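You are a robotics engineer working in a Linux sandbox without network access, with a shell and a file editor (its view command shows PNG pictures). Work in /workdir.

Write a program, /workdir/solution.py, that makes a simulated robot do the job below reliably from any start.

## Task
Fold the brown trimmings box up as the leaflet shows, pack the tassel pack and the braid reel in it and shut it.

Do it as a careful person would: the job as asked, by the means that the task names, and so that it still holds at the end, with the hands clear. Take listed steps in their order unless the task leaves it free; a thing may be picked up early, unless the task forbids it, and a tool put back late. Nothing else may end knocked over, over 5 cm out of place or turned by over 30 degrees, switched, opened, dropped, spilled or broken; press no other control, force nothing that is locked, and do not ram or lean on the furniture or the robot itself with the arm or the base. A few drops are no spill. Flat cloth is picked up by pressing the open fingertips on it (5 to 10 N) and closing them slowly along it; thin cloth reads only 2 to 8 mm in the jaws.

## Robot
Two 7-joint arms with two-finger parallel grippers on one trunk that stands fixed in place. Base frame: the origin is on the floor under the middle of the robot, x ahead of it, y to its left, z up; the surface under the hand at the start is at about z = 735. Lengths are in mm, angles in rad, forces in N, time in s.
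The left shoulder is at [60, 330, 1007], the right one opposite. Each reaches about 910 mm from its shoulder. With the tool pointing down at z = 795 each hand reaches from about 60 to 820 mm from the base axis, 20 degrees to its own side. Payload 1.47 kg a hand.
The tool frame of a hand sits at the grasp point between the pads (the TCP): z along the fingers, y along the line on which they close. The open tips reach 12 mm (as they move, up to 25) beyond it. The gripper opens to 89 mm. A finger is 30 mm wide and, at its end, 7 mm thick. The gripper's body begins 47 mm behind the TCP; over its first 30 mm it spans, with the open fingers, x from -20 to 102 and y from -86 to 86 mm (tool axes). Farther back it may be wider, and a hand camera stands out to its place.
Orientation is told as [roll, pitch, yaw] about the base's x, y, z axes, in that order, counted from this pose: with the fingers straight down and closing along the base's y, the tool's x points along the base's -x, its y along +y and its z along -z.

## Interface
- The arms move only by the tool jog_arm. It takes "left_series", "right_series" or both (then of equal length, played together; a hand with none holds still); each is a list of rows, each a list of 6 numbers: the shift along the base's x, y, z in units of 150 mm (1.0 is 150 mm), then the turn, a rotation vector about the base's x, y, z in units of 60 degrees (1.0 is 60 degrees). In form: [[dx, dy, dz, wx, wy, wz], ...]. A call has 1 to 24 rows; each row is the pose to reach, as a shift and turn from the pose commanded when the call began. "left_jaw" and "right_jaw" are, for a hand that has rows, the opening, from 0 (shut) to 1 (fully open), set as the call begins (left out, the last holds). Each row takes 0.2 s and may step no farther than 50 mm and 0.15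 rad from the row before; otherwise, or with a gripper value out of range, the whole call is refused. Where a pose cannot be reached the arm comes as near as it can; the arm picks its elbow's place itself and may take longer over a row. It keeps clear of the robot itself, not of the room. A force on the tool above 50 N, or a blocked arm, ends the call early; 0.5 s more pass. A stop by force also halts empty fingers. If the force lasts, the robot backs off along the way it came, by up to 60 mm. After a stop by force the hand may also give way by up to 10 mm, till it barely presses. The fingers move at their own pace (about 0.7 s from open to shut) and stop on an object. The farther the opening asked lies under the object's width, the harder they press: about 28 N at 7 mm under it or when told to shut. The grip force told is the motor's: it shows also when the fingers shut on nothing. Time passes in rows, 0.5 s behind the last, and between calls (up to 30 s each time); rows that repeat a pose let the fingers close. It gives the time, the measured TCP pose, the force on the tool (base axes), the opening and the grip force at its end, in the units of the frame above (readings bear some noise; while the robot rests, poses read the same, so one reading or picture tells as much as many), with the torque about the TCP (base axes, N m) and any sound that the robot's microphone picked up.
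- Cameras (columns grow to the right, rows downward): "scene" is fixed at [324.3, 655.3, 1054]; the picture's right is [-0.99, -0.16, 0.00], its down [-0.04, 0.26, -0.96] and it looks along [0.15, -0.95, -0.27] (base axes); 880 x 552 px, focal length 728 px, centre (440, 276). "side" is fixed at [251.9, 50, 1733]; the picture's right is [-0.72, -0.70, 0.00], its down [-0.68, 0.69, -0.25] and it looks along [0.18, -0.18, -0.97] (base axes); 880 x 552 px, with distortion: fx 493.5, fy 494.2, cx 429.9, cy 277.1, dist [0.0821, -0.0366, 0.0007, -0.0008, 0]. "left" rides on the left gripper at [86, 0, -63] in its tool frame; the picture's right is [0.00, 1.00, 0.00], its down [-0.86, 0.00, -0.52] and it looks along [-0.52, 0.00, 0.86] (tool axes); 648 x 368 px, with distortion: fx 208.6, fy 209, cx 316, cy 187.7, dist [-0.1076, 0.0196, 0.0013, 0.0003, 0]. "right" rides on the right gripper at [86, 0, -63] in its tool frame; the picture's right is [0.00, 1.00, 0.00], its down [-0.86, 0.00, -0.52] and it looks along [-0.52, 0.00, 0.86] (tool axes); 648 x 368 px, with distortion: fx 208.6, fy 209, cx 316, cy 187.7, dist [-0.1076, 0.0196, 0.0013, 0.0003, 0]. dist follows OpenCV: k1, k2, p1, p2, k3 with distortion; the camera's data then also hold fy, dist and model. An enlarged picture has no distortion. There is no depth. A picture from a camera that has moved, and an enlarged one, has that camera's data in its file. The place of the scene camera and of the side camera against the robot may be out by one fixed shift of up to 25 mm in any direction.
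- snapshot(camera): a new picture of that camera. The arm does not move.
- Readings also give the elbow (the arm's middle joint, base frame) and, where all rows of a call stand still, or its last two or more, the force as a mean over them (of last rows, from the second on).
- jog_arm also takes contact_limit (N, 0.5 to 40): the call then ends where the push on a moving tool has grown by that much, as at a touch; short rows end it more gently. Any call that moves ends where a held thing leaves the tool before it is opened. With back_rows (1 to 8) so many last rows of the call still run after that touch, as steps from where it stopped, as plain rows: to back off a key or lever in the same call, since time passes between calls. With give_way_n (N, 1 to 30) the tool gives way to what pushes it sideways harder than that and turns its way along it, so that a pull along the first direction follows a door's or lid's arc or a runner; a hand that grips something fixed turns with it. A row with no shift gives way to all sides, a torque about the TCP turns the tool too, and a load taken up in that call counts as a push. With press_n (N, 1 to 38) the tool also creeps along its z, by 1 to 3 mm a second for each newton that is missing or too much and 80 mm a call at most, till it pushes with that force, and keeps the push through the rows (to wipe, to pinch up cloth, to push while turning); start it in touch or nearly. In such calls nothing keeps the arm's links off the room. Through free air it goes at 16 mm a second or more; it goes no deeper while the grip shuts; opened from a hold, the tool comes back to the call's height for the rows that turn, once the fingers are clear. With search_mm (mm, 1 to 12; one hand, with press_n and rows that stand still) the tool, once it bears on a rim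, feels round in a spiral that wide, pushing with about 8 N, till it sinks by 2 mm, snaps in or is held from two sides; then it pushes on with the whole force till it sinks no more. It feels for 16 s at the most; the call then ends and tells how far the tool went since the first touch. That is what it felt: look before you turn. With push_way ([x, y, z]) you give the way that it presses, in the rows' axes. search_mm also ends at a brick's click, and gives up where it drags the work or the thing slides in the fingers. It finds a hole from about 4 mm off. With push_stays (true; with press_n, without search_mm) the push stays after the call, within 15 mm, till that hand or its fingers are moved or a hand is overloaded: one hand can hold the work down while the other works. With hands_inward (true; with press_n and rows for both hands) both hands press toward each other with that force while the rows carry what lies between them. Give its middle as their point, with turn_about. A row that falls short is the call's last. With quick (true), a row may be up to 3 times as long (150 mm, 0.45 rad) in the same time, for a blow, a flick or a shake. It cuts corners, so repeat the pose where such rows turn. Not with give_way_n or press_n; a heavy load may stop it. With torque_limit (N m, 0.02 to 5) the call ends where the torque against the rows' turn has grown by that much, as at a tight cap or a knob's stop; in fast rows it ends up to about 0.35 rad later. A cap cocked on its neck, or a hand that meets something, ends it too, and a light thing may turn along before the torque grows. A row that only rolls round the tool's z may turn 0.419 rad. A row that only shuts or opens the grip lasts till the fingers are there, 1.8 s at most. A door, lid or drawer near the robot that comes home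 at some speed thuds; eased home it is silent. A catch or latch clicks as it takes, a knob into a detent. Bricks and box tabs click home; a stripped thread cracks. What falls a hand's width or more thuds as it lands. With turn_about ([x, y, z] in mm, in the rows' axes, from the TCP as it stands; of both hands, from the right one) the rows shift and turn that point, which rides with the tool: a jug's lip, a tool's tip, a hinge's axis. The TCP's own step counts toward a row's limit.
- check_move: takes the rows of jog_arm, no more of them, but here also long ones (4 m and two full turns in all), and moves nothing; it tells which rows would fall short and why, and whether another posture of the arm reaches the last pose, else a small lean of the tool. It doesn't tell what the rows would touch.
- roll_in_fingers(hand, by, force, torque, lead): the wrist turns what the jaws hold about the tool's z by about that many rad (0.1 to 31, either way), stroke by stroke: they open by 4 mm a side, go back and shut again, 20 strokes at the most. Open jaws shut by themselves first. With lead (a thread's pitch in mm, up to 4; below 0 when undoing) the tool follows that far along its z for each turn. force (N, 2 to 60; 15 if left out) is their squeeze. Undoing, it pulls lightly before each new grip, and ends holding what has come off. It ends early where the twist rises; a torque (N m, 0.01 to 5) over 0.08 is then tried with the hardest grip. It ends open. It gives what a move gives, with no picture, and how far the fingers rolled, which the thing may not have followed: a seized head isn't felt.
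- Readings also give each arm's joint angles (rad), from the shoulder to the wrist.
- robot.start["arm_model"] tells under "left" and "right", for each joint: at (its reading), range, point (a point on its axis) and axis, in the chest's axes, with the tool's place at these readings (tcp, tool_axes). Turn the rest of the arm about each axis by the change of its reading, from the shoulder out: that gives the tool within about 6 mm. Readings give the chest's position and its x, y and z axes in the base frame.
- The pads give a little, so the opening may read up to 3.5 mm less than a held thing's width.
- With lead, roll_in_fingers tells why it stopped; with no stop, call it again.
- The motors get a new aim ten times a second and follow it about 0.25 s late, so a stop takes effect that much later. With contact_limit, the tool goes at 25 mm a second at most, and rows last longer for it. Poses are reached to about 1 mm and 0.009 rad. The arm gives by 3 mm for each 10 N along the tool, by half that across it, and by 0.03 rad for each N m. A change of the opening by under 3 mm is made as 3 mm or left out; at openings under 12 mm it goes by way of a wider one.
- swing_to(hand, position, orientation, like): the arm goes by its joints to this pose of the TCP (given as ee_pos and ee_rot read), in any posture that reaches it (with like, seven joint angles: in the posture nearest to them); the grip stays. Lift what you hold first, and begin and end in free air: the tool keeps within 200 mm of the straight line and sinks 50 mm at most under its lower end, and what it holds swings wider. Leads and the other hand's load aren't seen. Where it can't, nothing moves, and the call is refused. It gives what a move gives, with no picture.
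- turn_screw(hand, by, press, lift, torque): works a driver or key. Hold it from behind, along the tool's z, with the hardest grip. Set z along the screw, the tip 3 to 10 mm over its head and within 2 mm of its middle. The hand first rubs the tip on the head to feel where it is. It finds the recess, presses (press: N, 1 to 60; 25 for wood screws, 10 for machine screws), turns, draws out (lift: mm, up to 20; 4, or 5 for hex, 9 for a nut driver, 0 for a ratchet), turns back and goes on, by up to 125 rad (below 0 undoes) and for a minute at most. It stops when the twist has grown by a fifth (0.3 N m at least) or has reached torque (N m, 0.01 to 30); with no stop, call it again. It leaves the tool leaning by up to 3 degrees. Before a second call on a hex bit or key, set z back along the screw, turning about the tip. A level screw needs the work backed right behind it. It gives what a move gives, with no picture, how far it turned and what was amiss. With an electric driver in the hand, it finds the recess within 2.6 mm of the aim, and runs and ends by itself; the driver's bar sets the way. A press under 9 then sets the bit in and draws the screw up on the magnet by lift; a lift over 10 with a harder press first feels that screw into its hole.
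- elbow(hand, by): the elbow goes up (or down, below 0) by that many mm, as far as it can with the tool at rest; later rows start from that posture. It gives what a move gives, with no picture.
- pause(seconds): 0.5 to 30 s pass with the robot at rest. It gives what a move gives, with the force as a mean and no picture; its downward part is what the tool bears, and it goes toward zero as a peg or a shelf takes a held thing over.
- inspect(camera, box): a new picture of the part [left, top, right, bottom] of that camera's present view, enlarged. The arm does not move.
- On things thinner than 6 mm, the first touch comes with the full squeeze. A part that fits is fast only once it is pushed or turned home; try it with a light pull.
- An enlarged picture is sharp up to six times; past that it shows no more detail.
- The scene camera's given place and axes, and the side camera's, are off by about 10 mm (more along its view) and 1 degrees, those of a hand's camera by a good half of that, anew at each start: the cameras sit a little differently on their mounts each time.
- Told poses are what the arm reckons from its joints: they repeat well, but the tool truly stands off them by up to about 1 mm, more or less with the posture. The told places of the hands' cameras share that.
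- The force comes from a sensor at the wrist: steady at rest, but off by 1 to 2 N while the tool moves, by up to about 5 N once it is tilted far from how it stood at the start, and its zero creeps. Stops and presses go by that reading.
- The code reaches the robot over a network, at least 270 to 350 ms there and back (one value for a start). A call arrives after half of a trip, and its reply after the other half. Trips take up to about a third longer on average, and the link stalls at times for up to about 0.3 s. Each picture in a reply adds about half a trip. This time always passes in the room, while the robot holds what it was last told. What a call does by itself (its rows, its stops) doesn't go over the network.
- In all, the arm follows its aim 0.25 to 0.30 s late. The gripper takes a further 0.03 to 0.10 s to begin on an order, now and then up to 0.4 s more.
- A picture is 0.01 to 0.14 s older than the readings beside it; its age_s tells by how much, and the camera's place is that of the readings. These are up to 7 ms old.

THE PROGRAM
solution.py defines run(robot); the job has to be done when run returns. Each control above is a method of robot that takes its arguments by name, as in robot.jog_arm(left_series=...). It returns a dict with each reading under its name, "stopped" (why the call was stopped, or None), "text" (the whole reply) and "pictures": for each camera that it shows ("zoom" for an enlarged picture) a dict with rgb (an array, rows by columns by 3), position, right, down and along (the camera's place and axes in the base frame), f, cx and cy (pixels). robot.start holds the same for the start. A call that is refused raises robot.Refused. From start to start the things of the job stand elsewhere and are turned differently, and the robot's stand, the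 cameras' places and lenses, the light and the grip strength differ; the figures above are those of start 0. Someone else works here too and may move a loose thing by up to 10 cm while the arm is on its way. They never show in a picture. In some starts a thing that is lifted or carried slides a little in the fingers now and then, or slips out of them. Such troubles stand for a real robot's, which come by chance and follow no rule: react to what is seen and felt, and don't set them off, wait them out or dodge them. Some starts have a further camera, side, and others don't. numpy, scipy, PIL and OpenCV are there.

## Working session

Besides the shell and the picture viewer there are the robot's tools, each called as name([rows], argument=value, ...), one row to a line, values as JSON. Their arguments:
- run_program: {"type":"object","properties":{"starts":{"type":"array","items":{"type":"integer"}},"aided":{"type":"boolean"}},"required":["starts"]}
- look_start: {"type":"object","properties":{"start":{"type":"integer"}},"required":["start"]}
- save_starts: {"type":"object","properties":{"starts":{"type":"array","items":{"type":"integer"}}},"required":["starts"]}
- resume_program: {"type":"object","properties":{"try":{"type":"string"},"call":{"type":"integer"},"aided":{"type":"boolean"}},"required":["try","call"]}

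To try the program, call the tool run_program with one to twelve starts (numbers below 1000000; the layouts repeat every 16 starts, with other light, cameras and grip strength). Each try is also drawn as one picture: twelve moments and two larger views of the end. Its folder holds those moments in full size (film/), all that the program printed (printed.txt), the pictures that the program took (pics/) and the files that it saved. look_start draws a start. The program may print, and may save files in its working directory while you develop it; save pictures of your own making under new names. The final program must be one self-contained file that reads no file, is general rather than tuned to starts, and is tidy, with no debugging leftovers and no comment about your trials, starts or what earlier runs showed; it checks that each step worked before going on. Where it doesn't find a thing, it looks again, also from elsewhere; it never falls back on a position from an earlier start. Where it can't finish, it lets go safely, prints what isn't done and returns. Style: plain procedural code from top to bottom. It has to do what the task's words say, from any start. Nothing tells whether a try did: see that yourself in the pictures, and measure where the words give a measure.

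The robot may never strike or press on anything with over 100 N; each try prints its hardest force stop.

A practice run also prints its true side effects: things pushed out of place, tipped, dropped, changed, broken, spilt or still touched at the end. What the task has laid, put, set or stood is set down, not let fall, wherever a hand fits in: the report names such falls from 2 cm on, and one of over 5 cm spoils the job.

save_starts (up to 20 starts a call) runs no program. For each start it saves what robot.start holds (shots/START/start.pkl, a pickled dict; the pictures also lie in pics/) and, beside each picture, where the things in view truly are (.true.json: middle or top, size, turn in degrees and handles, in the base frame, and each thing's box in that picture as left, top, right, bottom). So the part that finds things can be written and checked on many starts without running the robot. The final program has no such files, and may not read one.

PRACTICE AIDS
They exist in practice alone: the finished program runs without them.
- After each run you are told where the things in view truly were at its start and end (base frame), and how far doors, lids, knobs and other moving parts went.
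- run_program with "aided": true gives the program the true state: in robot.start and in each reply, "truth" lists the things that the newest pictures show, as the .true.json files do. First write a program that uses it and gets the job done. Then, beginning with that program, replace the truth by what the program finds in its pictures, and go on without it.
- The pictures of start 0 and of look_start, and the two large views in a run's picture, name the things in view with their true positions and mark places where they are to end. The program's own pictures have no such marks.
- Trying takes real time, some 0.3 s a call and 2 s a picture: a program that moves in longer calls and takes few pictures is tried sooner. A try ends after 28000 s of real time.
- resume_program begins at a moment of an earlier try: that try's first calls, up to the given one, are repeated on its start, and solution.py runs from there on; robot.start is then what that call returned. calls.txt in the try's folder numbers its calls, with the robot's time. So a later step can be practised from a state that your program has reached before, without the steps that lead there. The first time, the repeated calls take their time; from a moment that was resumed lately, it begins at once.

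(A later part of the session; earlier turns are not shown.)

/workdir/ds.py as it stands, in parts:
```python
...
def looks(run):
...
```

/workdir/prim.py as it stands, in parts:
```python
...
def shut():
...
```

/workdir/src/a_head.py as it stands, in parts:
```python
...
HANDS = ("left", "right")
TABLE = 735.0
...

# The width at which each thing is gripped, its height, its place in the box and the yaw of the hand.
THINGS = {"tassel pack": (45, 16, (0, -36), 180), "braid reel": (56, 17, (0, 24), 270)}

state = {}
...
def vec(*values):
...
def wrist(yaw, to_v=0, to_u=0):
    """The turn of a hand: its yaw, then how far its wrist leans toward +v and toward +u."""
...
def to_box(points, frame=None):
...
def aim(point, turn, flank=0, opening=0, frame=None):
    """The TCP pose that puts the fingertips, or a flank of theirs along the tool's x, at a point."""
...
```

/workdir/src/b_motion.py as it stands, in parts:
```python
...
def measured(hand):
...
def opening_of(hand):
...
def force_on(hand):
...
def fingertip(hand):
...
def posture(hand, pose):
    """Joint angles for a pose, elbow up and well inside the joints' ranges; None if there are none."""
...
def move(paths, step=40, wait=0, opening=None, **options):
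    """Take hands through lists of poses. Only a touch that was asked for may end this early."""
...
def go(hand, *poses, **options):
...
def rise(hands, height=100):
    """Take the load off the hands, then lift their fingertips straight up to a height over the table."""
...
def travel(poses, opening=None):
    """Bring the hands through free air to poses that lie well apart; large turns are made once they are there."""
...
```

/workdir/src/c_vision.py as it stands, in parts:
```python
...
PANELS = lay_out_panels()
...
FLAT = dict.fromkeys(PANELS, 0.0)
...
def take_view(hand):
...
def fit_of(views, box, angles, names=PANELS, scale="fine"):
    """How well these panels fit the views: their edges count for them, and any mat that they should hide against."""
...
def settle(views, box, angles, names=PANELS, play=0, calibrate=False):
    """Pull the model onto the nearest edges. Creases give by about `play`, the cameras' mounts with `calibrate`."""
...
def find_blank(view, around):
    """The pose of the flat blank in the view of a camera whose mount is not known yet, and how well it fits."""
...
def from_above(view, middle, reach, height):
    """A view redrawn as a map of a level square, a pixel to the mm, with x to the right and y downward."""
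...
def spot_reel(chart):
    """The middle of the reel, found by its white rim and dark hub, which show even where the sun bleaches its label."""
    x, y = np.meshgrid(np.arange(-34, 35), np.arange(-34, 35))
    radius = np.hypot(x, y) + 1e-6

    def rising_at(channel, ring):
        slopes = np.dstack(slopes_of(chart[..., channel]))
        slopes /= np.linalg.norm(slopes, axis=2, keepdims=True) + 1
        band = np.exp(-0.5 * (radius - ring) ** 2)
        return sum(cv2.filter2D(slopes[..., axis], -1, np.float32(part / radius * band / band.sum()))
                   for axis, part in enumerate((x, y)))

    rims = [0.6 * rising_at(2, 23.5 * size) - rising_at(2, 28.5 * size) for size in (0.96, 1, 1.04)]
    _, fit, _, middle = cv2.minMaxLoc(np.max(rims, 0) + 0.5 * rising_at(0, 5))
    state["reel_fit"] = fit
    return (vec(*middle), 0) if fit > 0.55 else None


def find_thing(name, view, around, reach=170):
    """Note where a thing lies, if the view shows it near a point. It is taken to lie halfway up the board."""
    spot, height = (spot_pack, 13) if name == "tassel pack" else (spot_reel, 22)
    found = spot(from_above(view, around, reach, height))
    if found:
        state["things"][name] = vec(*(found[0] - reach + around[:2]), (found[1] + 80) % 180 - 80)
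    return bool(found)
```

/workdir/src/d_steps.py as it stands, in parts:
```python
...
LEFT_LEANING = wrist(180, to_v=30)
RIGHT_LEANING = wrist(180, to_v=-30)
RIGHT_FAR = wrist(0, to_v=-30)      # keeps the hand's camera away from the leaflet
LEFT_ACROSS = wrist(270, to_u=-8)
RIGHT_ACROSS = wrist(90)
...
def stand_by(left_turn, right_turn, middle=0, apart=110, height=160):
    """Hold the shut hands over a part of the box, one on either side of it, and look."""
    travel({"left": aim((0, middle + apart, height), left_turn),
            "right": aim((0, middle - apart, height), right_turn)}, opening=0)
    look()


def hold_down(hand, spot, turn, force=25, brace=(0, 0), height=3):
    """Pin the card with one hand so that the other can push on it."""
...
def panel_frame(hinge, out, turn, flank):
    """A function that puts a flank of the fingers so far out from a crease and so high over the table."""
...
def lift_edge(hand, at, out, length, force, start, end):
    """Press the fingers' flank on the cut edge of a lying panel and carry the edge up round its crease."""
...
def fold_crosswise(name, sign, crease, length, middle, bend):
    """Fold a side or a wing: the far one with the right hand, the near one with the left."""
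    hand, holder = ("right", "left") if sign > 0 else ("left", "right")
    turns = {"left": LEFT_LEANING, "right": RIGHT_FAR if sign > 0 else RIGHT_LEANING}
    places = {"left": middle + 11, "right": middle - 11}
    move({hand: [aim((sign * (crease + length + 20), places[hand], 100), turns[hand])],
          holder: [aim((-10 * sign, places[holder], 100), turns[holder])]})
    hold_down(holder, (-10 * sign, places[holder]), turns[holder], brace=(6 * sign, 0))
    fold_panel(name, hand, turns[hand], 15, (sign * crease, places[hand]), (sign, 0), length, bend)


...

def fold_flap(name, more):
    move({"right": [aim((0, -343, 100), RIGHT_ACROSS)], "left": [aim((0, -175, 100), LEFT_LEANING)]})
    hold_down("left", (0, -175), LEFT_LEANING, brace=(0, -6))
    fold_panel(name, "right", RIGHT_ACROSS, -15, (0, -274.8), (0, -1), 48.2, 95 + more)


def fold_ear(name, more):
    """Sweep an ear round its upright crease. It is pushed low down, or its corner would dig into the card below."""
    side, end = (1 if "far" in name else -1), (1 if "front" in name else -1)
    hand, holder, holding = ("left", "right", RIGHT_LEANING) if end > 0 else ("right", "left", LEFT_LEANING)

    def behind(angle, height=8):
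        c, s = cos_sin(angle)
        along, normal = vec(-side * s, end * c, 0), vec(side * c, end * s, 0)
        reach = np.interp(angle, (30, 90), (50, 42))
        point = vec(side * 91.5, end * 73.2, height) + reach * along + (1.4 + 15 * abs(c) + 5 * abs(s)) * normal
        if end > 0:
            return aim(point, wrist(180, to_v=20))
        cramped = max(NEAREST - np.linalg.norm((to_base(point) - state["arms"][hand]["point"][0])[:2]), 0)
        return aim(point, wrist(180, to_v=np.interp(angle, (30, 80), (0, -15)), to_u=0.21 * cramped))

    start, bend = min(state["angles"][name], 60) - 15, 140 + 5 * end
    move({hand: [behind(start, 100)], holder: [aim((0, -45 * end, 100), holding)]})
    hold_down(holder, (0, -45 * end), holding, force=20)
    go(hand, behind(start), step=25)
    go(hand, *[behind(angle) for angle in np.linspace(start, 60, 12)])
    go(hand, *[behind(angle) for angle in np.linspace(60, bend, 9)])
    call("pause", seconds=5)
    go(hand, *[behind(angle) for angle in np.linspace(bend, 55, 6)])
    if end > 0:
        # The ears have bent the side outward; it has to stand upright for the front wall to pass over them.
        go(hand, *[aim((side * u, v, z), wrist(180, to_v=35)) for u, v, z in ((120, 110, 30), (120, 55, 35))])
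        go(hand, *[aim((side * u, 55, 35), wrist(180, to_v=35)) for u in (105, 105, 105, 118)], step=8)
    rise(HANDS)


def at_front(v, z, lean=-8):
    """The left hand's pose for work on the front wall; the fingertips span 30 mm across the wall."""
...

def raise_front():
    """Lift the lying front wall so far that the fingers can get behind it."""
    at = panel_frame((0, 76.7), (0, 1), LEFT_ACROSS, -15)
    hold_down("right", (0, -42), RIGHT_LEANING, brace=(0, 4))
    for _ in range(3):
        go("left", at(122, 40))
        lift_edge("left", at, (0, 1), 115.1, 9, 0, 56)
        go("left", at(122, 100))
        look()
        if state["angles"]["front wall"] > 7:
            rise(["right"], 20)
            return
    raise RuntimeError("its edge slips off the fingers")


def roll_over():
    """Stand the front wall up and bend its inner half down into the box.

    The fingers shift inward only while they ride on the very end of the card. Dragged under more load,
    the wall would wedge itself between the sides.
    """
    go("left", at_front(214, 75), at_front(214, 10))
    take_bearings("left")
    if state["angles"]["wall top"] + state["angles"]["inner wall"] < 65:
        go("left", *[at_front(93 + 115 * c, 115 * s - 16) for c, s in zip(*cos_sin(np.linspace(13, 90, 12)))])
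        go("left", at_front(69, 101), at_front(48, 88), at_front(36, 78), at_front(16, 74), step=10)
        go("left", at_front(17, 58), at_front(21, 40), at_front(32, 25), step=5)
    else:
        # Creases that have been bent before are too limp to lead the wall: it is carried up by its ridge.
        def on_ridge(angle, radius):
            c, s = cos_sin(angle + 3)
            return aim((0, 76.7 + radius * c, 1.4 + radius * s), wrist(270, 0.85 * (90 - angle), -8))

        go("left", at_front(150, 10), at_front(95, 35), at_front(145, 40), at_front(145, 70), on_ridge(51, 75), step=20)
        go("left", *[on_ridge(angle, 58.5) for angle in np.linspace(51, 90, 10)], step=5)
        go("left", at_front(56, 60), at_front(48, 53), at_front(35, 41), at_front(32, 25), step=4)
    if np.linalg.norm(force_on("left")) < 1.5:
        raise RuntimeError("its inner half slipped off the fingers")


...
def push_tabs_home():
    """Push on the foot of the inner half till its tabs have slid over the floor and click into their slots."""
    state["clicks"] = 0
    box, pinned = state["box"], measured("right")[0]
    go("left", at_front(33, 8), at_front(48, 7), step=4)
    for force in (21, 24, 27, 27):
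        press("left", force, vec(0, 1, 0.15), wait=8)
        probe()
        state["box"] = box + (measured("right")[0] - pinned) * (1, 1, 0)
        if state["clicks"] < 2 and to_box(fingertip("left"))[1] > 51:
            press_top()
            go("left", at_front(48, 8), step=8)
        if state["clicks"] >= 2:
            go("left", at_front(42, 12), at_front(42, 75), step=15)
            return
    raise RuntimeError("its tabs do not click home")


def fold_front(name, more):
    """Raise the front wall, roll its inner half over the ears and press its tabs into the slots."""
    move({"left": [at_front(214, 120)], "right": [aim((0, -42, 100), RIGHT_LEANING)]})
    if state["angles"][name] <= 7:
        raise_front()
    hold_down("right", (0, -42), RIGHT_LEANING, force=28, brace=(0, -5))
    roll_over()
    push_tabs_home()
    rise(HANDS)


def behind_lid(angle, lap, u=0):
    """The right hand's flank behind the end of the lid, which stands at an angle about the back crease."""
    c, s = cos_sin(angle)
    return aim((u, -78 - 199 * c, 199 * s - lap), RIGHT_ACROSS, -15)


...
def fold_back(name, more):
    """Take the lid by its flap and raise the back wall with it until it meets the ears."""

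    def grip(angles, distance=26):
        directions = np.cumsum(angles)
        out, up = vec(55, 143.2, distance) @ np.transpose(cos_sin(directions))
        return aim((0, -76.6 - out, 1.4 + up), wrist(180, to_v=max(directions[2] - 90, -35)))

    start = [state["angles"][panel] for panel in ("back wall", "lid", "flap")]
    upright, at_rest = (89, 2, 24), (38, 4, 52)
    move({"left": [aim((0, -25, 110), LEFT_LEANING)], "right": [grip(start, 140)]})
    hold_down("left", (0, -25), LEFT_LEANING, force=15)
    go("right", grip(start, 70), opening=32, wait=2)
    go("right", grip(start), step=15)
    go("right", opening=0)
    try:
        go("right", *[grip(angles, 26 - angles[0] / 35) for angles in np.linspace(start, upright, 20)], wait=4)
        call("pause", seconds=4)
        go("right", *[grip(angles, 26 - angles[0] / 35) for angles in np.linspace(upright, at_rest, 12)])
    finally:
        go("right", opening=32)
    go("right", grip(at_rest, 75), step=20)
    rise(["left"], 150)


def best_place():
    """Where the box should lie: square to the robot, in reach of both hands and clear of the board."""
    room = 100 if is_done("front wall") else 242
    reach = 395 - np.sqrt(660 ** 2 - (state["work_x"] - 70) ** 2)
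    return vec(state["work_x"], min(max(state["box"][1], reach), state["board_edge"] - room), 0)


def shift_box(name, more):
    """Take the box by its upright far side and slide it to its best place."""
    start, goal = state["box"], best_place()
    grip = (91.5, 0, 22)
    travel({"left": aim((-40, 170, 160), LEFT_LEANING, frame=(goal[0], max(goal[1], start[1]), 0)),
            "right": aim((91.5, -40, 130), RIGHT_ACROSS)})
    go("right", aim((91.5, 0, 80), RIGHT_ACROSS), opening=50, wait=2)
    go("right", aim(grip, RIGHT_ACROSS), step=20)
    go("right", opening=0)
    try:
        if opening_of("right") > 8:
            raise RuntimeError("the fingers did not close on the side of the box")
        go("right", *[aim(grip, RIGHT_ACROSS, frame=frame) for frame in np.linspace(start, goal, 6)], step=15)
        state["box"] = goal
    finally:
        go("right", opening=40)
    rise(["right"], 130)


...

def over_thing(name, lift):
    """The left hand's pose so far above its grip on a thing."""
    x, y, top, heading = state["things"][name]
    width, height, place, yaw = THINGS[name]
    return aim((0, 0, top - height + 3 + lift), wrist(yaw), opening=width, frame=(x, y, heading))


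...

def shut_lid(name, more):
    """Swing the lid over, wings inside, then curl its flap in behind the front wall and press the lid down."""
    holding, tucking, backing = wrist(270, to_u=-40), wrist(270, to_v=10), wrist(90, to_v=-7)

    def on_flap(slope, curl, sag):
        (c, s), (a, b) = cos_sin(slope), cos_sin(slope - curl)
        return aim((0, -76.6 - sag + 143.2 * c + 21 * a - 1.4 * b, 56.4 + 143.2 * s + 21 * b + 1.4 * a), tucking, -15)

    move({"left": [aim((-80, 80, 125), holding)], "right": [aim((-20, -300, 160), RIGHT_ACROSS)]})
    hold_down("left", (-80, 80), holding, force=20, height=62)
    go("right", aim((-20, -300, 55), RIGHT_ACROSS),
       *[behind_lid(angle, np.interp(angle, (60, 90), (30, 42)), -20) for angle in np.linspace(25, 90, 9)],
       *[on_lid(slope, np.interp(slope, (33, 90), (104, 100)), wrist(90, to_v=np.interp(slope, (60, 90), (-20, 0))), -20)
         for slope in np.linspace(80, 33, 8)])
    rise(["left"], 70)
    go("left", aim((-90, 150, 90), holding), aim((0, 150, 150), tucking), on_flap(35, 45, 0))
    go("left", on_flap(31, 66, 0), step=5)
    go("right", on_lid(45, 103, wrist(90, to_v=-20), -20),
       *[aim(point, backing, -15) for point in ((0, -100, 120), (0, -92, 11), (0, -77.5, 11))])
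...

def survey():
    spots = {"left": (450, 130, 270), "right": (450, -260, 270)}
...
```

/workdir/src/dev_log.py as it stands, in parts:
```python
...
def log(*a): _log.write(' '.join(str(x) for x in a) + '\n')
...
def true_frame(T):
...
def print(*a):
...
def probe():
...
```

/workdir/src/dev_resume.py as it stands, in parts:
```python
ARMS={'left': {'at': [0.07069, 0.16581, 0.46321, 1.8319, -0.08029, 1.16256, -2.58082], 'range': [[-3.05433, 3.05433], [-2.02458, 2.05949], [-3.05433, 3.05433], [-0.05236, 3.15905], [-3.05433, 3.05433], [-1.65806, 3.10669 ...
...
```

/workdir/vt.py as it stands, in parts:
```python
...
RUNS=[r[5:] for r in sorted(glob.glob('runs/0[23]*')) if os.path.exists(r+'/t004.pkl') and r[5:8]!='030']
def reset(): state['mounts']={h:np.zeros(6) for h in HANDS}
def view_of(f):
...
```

```bash
cd /workdir; python3 - <<'E'
s=open('src/c_vision.py').read()
s=s.replace('if fit > 0.55','if fit > 1.05')
a=s.index('def find_thing')
s=s[:a]+'''def find_thing(name, view, around, reach):
    """Note where a thing lies and how it is turned, if the view shows it within reach of a point."""
    found = (spot_pack if name == "tassel pack" else spot_reel)(from_above(view, around, reach, 21))
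    if found:
        heading = (found[1] + 80) % 180 - 80
        before = state["things"].get(name, (0, 0, heading))[2]
        if abs(heading - before) > 170:
            heading -= 180 * np.sign(heading - before)
        state["things"][name] = vec(*(found[0] - reach + around[:2]), heading)
    return bool(found)


def look(shapes=({},)):
    """Find the box anew with both hands' cameras; if it does not show, try again from elsewhere."""
    for u, v, z in ((0, 0, 0), (20, -50, 40), (30, 50, 40)):
        travel({"left": aim((u - 85, v + 90, z + 225), wrist(180, 30, -18)),
                "right": aim((u - 10, v - 170, z + 240), wrist(180, -30))}, opening=0)
        box, angles, fit = find_box([take_view(hand) for hand in HANDS], shapes)
        if fit > 20:
            state.update(box=box, angles=angles)
            return
    raise RuntimeError("the box is not to be seen")


def seek(name):
    """Look for a thing where it last lay, then from higher up, there and on the way to the box."""
    last, box = state["things"][name], state["box"]
    for part, height in ((0, 140), (0, 250), (0.5, 250), (1, 250)):
        x, y, _ = last + part * (box - last)
        travel({"left": aim((0, 0, height), wrist(THINGS[name][2]), frame=(x, y, last[2] * (height < 200)))}, opening=89)
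        if find_thing(name, take_view("left"), (x, y), height + 50):
            return
    raise RuntimeError(f"the {name} is not to be seen")


'''
open('src/c_vision.py','w').write(s)

s=open('src/a_head.py').read()
s=s.replace('''gripped, its height, its place in the box and the yaw of the hand.
THINGS = {"tassel pack": (45, 16, (0, -36), 180), "braid reel": (56, 17, (0, 24), 270)}''','''gripped, its place in the box and the yaw of the hand.
THINGS = {"tassel pack": (45, (0, -38), 180), "braid reel": (56, (0, 23), 270)}''')
open('src/a_head.py','w').write(s)

s=open('src/d_steps.py').read()
def rep(a,b):
    global s
    assert s.count(a)==1,a
    s=s.replace(a,b)
rep('''one on either side of it, and look."""''','''one on either side of it."""''')
rep('''right_turn)}, opening=0)
    look()
''','''right_turn)}, opening=0)
''')
rep('''    places = {"left": middle + 11, "right": middle - 11}
''','''    places = {"left": middle + 11, "right": middle - 11}
    stand_by(turns["left"], turns["right"], max(middle, -180))
''')
rep('''def fold_flap(name, more):
''','''def fold_flap(name, more):
    stand_by(LEFT_LEANING, RIGHT_ACROSS, -180)
''')
rep('''    start, bend = min(state["angles"][name], 60) - 15, 140 + 5 * end
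''','''    start, bend = min(state["angles"][name], 60) - 17, 140 + 5 * end
    stand_by(LEFT_LEANING, RIGHT_LEANING)
''')
a=s.index('def raise_front'); b=s.index('def roll_over')
s=s[:a]+'''def raise_front(name, more):
    """Lift the lying front wall so far that the fingers can get behind it."""
    at = panel_frame((0, 76.7), (0, 1), LEFT_ACROSS, -15)
    stand_by(LEFT_ACROSS, RIGHT_LEANING)
    move({"left": [at(122, 120)], "right": [aim((0, -42, 100), RIGHT_LEANING)]})
    hold_down("right", (0, -42), RIGHT_LEANING, brace=(0, 4))
    go("left", at(122, 40))
    lift_edge("left", at, (0, 1), 115.1, 9, 0, 56)
    go("left", at(122, 100))
    rise(HANDS)


'''+s[b:]
rep('''    state["clicks"] = 0
    box, pinned''','''    box, pinned''')
a=s.index('def fold_front'); b=s.index('def behind_lid')
s=s[:a]+'''def lock_front(name, more):
    """Roll the front wall's inner half over the ears and press its tabs into the slots."""
    stand_by(LEFT_ACROSS, RIGHT_LEANING)
    go("right", aim((0, -42, 100), RIGHT_LEANING))
    hold_down("right", (0, -42), RIGHT_LEANING, force=28, brace=(0, -5))
    if state["angles"]["front wall"] > 80:
        go("left", at_front(33, 80))
    else:
        state["clicks"] = 0
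        roll_over()
    push_tabs_home()
    rise(HANDS)


'''+s[b:]
rep('''    move({"left": [aim((0, -25, 110), LEFT_LEANING)], "right": [grip(start, 140)]})''','''    move({"left": [aim((0, -25, 110), LEFT_LEANING)], "right": [grip(start, 140)]})''')
rep('room = 100 if is_done("front wall") else 242','room = 100 if state["angles"]["front wall"] > 80 else 242')
rep('''    grip = (91.5, 0, 22)
''','''    grip = (91.5, 0, 22)
    stand_by(LEFT_LEANING, RIGHT_ACROSS, 20, 120, 200)
''')
a=s.index('def over_thing'); b=s.index('def shut_lid')
s=s[:a]+'''def over_thing(name, height):
    """The left hand's pose in which its fingertips, once shut on a thing, are so high over the table."""
    width, _, yaw = THINGS[name]
    return aim((0, 0, height), wrist(yaw), opening=width, frame=state["things"][name])


def place_in_box(name):
    return to_box((*state["things"][name][:2], TABLE))[:2]


def is_inside(name):
    return all(abs(place_in_box(name)) < (75, 60))


def pick_up(name):
    """Look at a thing from close by, feel for what it lies on, and grip it just above that."""
    width = THINGS[name][0]
    for _ in range(4):
        travel({"left": over_thing(name, 140)})
        go("left", over_thing(name, 55))
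        aimed_at = state["things"][name]
        if find_thing(name, take_view("left"), aimed_at, 90) and all(abs(state["things"][name] - aimed_at) < 15):
            break
        seek(name)
    else:
        raise RuntimeError("it does not lie still")
    go("left", over_thing(name, 42), opening=width + (14 if is_inside(name) else 28))
    touched = (go("left", over_thing(name, 21), contact_limit=5)["stopped"]
               or go("left", over_thing(name, 7), contact_limit=4, step=1.5)["stopped"])
    ground = fingertip("left")[2] - TABLE if touched else 0
    if ground > 13:
        raise RuntimeError("the fingers came down on something")
    go("left", over_thing(name, ground + 3))
    go("left", opening=width - 8)
    if abs(opening_of("left") - width) > 4.5:
        go("left", opening=width + 14)
        raise RuntimeError("the fingers did not get hold of it")


def pack(name, more):
    """Pick a thing up with the left hand, carry it low, and set it down on the floor of the box."""
    width, place, yaw = THINGS[name]

    def over_place(height):
        return aim((*place, height), wrist(yaw), opening=width)

    go("right", aim((0, -290, 240), RIGHT_LEANING))
    seek(name)
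    pick_up(name)
    try:
        start, axes = over_thing(name, 36)
        end = over_place(78)[0]
        near = start + max(1 - 170 / np.linalg.norm(end - start), 0) * (end - start) * (1, 1, 0)
        go("left", (start, axes), (near, axes), (vec(*near[:2], end[2]), axes), over_place(78), over_place(30), step=22)
        go("left", over_place(2), step=3, contact_limit=4)
    except RuntimeError:
        if abs(opening_of("left") - width) < 4.5:
            position, axes = state["told"]["left"]
            go("left", (vec(*position[:2], over_place(2)[0][2]), axes), contact_limit=4)
        raise
    finally:
        go("left", opening=width + 10)
    rise(["left"], 130)
    state["things"][name] = vec(*over_place(0)[0][:2], state["box"][2])


'''+s[b:]
rep('''    move({"left": [aim((-80, 80, 125), holding)], "right"''','''    stand_by(wrist(270), RIGHT_ACROSS, -110, 190, 225)
    move({"left": [aim((-80, 80, 125), holding)], "right"''')
a=s.index('def survey')
s=s[:a]+'''# The steps in the leaflet's order: what does each, the angles that it leaves, and the least that its own may be.
STEPS = {
    "far side": (fold_side, {"far side": 87, "far back ear": -12, "far front ear": -12}, 78),
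    "near side": (fold_side, {"near side": 87, "near back ear": -12, "near front ear": -12}, 78),
    "far back ear": (fold_ear, {"far back ear": 78}, 65),
    "near back ear": (fold_ear, {"near back ear": 78}, 65),
    "far front ear": (fold_ear, {"far front ear": 85}, 70),
    "near front ear": (fold_ear, {"near front ear": 85}, 70),
    "front wall": (raise_front, {"front wall": 15}, 10),
    "inner wall": (lock_front, {"front wall": 89.5, "wall top": 85, "inner wall": 94, "far front ear": 90,
                                "near front ear": 90, "far side": 89, "near side": 89}, 80),
    "near wing": (fold_wing, {"near wing": 92}, 82),
    "far wing": (fold_wing, {"far wing": 92}, 82),
    "flap": (fold_flap, {"flap": 55}, 38),
    "back wall": (fold_back, {"back wall": 38, "lid": 6, "flap": 48}, 22),
    "tassel pack": (pack, {}, None),
    "braid reel": (pack, {}, None),
    "lid": (shut_lid, {"back wall": 88, "lid": 93.5, "flap": 86, "far back ear": 89, "near back ear": 89}, 85),
}


def shapes_after(name):
    """The shapes in which a step may have left the box, whether it worked or not."""
    if name in ("front wall", "inner wall"):
        shapes = [{"front wall": wall, "wall top": 0.6 * curl, "inner wall": 0.4 * curl}
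                  for wall in range(0, 76, 3) for curl in range(0, 121, 15)]
        return [STEPS["inner wall"][1]] + shapes * (state["clicks"] < 2)
    if name in ("back wall", "lid"):
        return [{"back wall": wall, "lid": lid, "flap": 55} for wall in range(0, 90, 4) for lid in range(0, 85, 6)]
    if name in PANELS:
        return [{name: angle} for angle in range(-30 if "ear" in name else 0, 110, 3)]
    return [{"back wall": state["angles"]["back wall"]}] if state["angles"]["back wall"] > 5 else [{}]


def is_done(name, fussy):
    """Whether a step has worked. If not `fussy`, a thing may lie anywhere in the box and the tabs need not click."""
    angles = state["angles"]
    if name in THINGS:
        seek(name)
        return np.linalg.norm(place_in_box(name) - THINGS[name][1]) < 14 if fussy else is_inside(name)
    if name == "inner wall":
        return state["clicks"] >= 2 or (angles["front wall"] > 80 and not fussy)
    if name == "lid" and angles["back wall"] + angles["lid"] < 177:
        return False
    return angles[name] > STEPS[name][2]


def let_go():
    """Lift the hands clear, the one that pins the box last. One that is hemmed in follows the other."""
    first, second = sorted(HANDS, key=lambda hand: force_on(hand)[2])
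    for hand in (first, second, first):
        try:
            rise([hand], 130)
        except (RuntimeError, state["robot"].Refused) as trouble:
            print(f"lifting the {hand} hand: {trouble}")


def attempt(action, name, more=0):
    """Try a step once and look at what came of it."""
    try:
        action(name, more)
        state["angles"].update(STEPS[name][1] if name in STEPS else {})
    except (RuntimeError, state["robot"].Refused) as trouble:
        print(f"{name}: {trouble}")
        let_go()
    look(shapes_after(name))


def carry_out(name):
    for tries in range(5):
        for _ in range(2):
            if state["angles"]["far side"] > 70 and state["angles"]["lid"] < 25 and any(abs(state["box"] - best_place()) > (15, 20, 4)):
                attempt(shift_box, "placing the box")
        attempt(STEPS[name][0], name, min(3 * tries, 6))
        if is_done(name, fussy=tries < 3):
            return
    raise RuntimeError(f"the {name} will not go to its place")


def survey():
    """Find the blank and the things. Seeing the blank from several sides tells how the cameras sit on the hands."""
    for x, y in ((450, 0), (390, -50), (510, 50)):
        state["mounts"] = {hand: np.zeros(6) for hand in HANDS}
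        spots = {"left": (x, y + 150, 270), "right": (x, y - 260, 270)}
        travel({hand: aim(spots[hand], wrist(180), frame=(0, 0, 0)) for hand in HANDS}, opening=0)
        views = [take_view(hand) for hand in HANDS]
        state["box"], fit = find_blank(views[1], vec(x - 10, y - 190, 0))
        if fit < 50:
            continue
        for stance in ((LEFT_ACROSS, RIGHT_ACROSS, -40, 130, 200), (LEFT_LEANING, RIGHT_FAR)):
            stand_by(*stance)
            views += [take_view(hand) for hand in HANDS]
        state["box"] = settle(views, state["box"], FLAT, calibrate=True)[0]
        if (all(fit_of([view], state["box"], FLAT) > 45 for view in views)
                and all(find_thing(name, views[0], spots["left"], 300) for name in THINGS)):
            return
    raise RuntimeError("the flat box and the two things are not all to be seen")


def plan_room():
    """The two things lie in a line along their board, which gives its edge. The leaflet stands behind the box."""
    (ax, ay, _), (bx, by, _) = state["things"].values()
    along = vec(ax - bx, ay - by) / np.hypot(ax - bx, ay - by)
    state["board_edge"] = (ay + by) / 2 - 100 * abs(along[1]) - 70 * abs(along[0])
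    state["work_x"] = state["box"][0] + np.interp(state["box"][0], (340, 530), (55, -15))


def run(robot):
    state.update(robot=robot, reading=robot.start, arms=robot.start["arm_model"], chest=vec(*robot.start["chest position"]))
    state.update(told={hand: measured(hand) for hand in HANDS}, angles=dict(FLAT), things={}, clicks=0)
    to_do = list(STEPS)
    try:
        survey()
        plan_room()
        while to_do:
            carry_out(to_do[0])
            to_do.pop(0)
        print("The box is folded, packed and shut.")
    except (RuntimeError, robot.Refused) as trouble:
        let_go()
        print(f"Stopped, as {trouble}. Not done: {', '.join(to_do)}.")
'''
s=s.replace('        probe()\n','')
open('src/d_steps.py','w').write(s)
E
cat > src/dev_shadow.py <<'E'
_find_box = find_box
def find_box(views, shapes):
    n = D['n']; t = _time.process_time(); before = dict(box=state['box'], angles=dict(state['angles']))
    box, angles, fit = _find_box(views, shapes); t = _time.process_time() - t
    keys = list(shapes[0])[:3]; s = f"   LOOK {n - 1} {box.round(1)} fit {fit:.0f} cpu {t:.0f} " + ' '.join(f'{k}={angles[k]:.0f}' for k in keys)
    f = true = None
    if D['truth']:
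        f = true_frame(D['fresh']); true = {**FLAT, **{k: t['now'] for k, t in D['truth'].items() if 'now' in t}}
        if f is not None: s += f" ERR {(box - f).round(1)} " + ' '.join(f'{k}:{angles[k]:.0f}/{true[k]:.0f}' for k in PANELS if abs(angles[k] - true[k]) > 4 and k in D['fresh'])
    log(s); D['fresh'] = {}
    pickle.dump(dict(box=box if f is None else f, angles=true or angles, est=(box, angles, fit), before=before, shapes=shapes, mounts=state['mounts']), open(f"t{n - 1:03d}.pkl", 'wb'))
    return box, angles, fit
_look = look
def look(*a):
    D['fresh'] = {}; _look(*a)
_find_thing = find_thing
def find_thing(k, *a):
    ok = _find_thing(k, *a); t = D['truth'].get(k)
    log('   THING', k, state['things'][k].round() if ok else 'NOT FOUND', (t['centre'], t['yaw']) if t else '', round(state['reel_fit'], 2) if 'reel' in k else ''); return ok
_plan_room = plan_room
def plan_room():
    f = true_frame(D['truth']); log('   LOOK survey =', state['box'].round(1), 'ERR', None if f is None else (state['box'] - f).round(1), *[m.round(1) for m in state['mounts'].values()]); _plan_room()
E
cat > t1.py <<'E'
from vt import *
from multiprocessing import Pool
def one(r):
    reset(); L=looks(r); V=[view_of(f) for l in L[:3] for f in l['files']]; t=time.time()
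    b,fit=find_blank(V[1],vec(440,-190,0))
    b2=settle(V,b,FLAT,calibrate=True)[0]
    print(r[9:],b-L[0]['box'],round(fit),b2-L[0]['box'],min(round(fit_of([v],b2,FLAT)) for v in V),round(time.time()-t),flush=True)
    return r,state['mounts']
pickle.dump(dict(Pool(2).map(one,RUNS)),open('mounts.pkl','wb'))
E
sh build.sh dev_log.py dev_shadow.py; python3 t1.py | tr -s ' '; python3 - <<'E'
from vt import *
exec(open('src/dev_resume.py').readline()); state.update(arms=ARMS,chest=vec(0,0,1007))
for b in [(483,-312,5.8),(443,-253,-13.8),(334,-139,15),(410,-180,34.3),(429,-73,-14),(532,-237,.8),(337,-110,8.4),(352,-225,-7),(360,-148,-4),(390,-60,0),(517,-285,0),(376,-191,-13)]:
    state['box']=vec(*b)
    print(b,[(posture('left',aim((u-85,v+90,z+225),wrist(180,30,-18))) is not None,posture('right',aim((u-10,v-170,z+240),wrist(180,-30))) is not None) for u,v,z in ((0,0,0),(20,-50,40),(30,50,40))],posture('right',aim((0,-290,240),wrist(180,-30))) is not None)
E
```

```text
0 [-1.8 0.1 0.1] 146 [-0. -1. 0.] 107 3
8 [5.2 8.7 0.1] 154 [0.9 0.4 0.3] 117 3
14 [-6. -8.1 0.5] 127 [-1.8 0.5 0.2] 108 3
9 [ 3.7 4.7 -0.5] 171 [ 0.7 -0.6 0.3] 140 3
6 [ 8.7 6.7 -0.3] 132 [1.1 0.5 0.3] 108 3
17 [-0.5 -3.2 -0.4] 147 [ 0.8 1.4 -0.4] 122 3
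21 [ 1.4 5.5 -0.2] 143 [-1.1 0.5 0. ] 136 3
19 [-0.3 2. -0.1] 136 [-1. 0.1 -0.1] 123 3
30 [10. 5.7 0.4] 97 [0. 1.5 0.1] 96 4
38 [ 6.7 1.8 -0.5] 148 [-0.5 -0.3 -0. ] 127 3
31 [-2.4 4.7 0. ] 140 [-0. -0.6 0.2] 107 4
46 [3.1 4.6 0.1] 108 [-0.4 0.8 0. ] 88 4
35 [ 5.7 -2.8 -0.2] 163 [-0.2 1.3 -0.1] 112 3
47 [7.6 5. 0.2] 154 [ 0.4 -1.2 0.3] 104 3
37 [-3.8 -0.1 -0.6] 146 [-0.1 -0.3 -0.1] 131 3
18 [-1.4 -2.4 0.3] 150 [0.1 1.4 0.1] 141 3
18 [-1.9 -2.2 0.3] 148 [0. 1.5 0.2] 138 3
24 [ 3. -2.2 -0.1] 138 [-0.4 -1. 0.2] 107 3
24 [ 3.1 -2.2 -0.1] 138 [-0.5 -0.9 0.1] 105 3
35 [ 5.8 -2.7 -0.2] 160 [-0.1 1.1 -0. ] 114 3
37 [-3.8 -0.1 -0.6] 146 [-0.2 -0.3 -0.1] 129 3
(483, -312, 5.8) [(True, True), (True, True), (True, True)] True
(443, -253, -13.8) [(True, True), (True, True), (True, True)] True
(334, -139, 15) [(True, True), (True, True), (True, True)] True
(410, -180, 34.3) [(True, True), (True, True), (True, True)] True
(429, -73, -14) [(True, True), (True, True), (True, True)] True
(532, -237, 0.8) [(True, True), (True, True), (True, True)] True
(337, -110, 8.4) [(True, True), (True, True), (True, True)] True
(352, -225, -7) [(True, True), (True, True), (True, True)] True
(360, -148, -4) [(True, True), (True, True), (True, True)] True
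(390, -60, 0) [(True, True), (True, True), (True, True)] True
(517, -285, 0) [(True, True), (True, True), (True, True)] True
(376, -191, -13) [(True, True), (True, True), (True, True)] True
```

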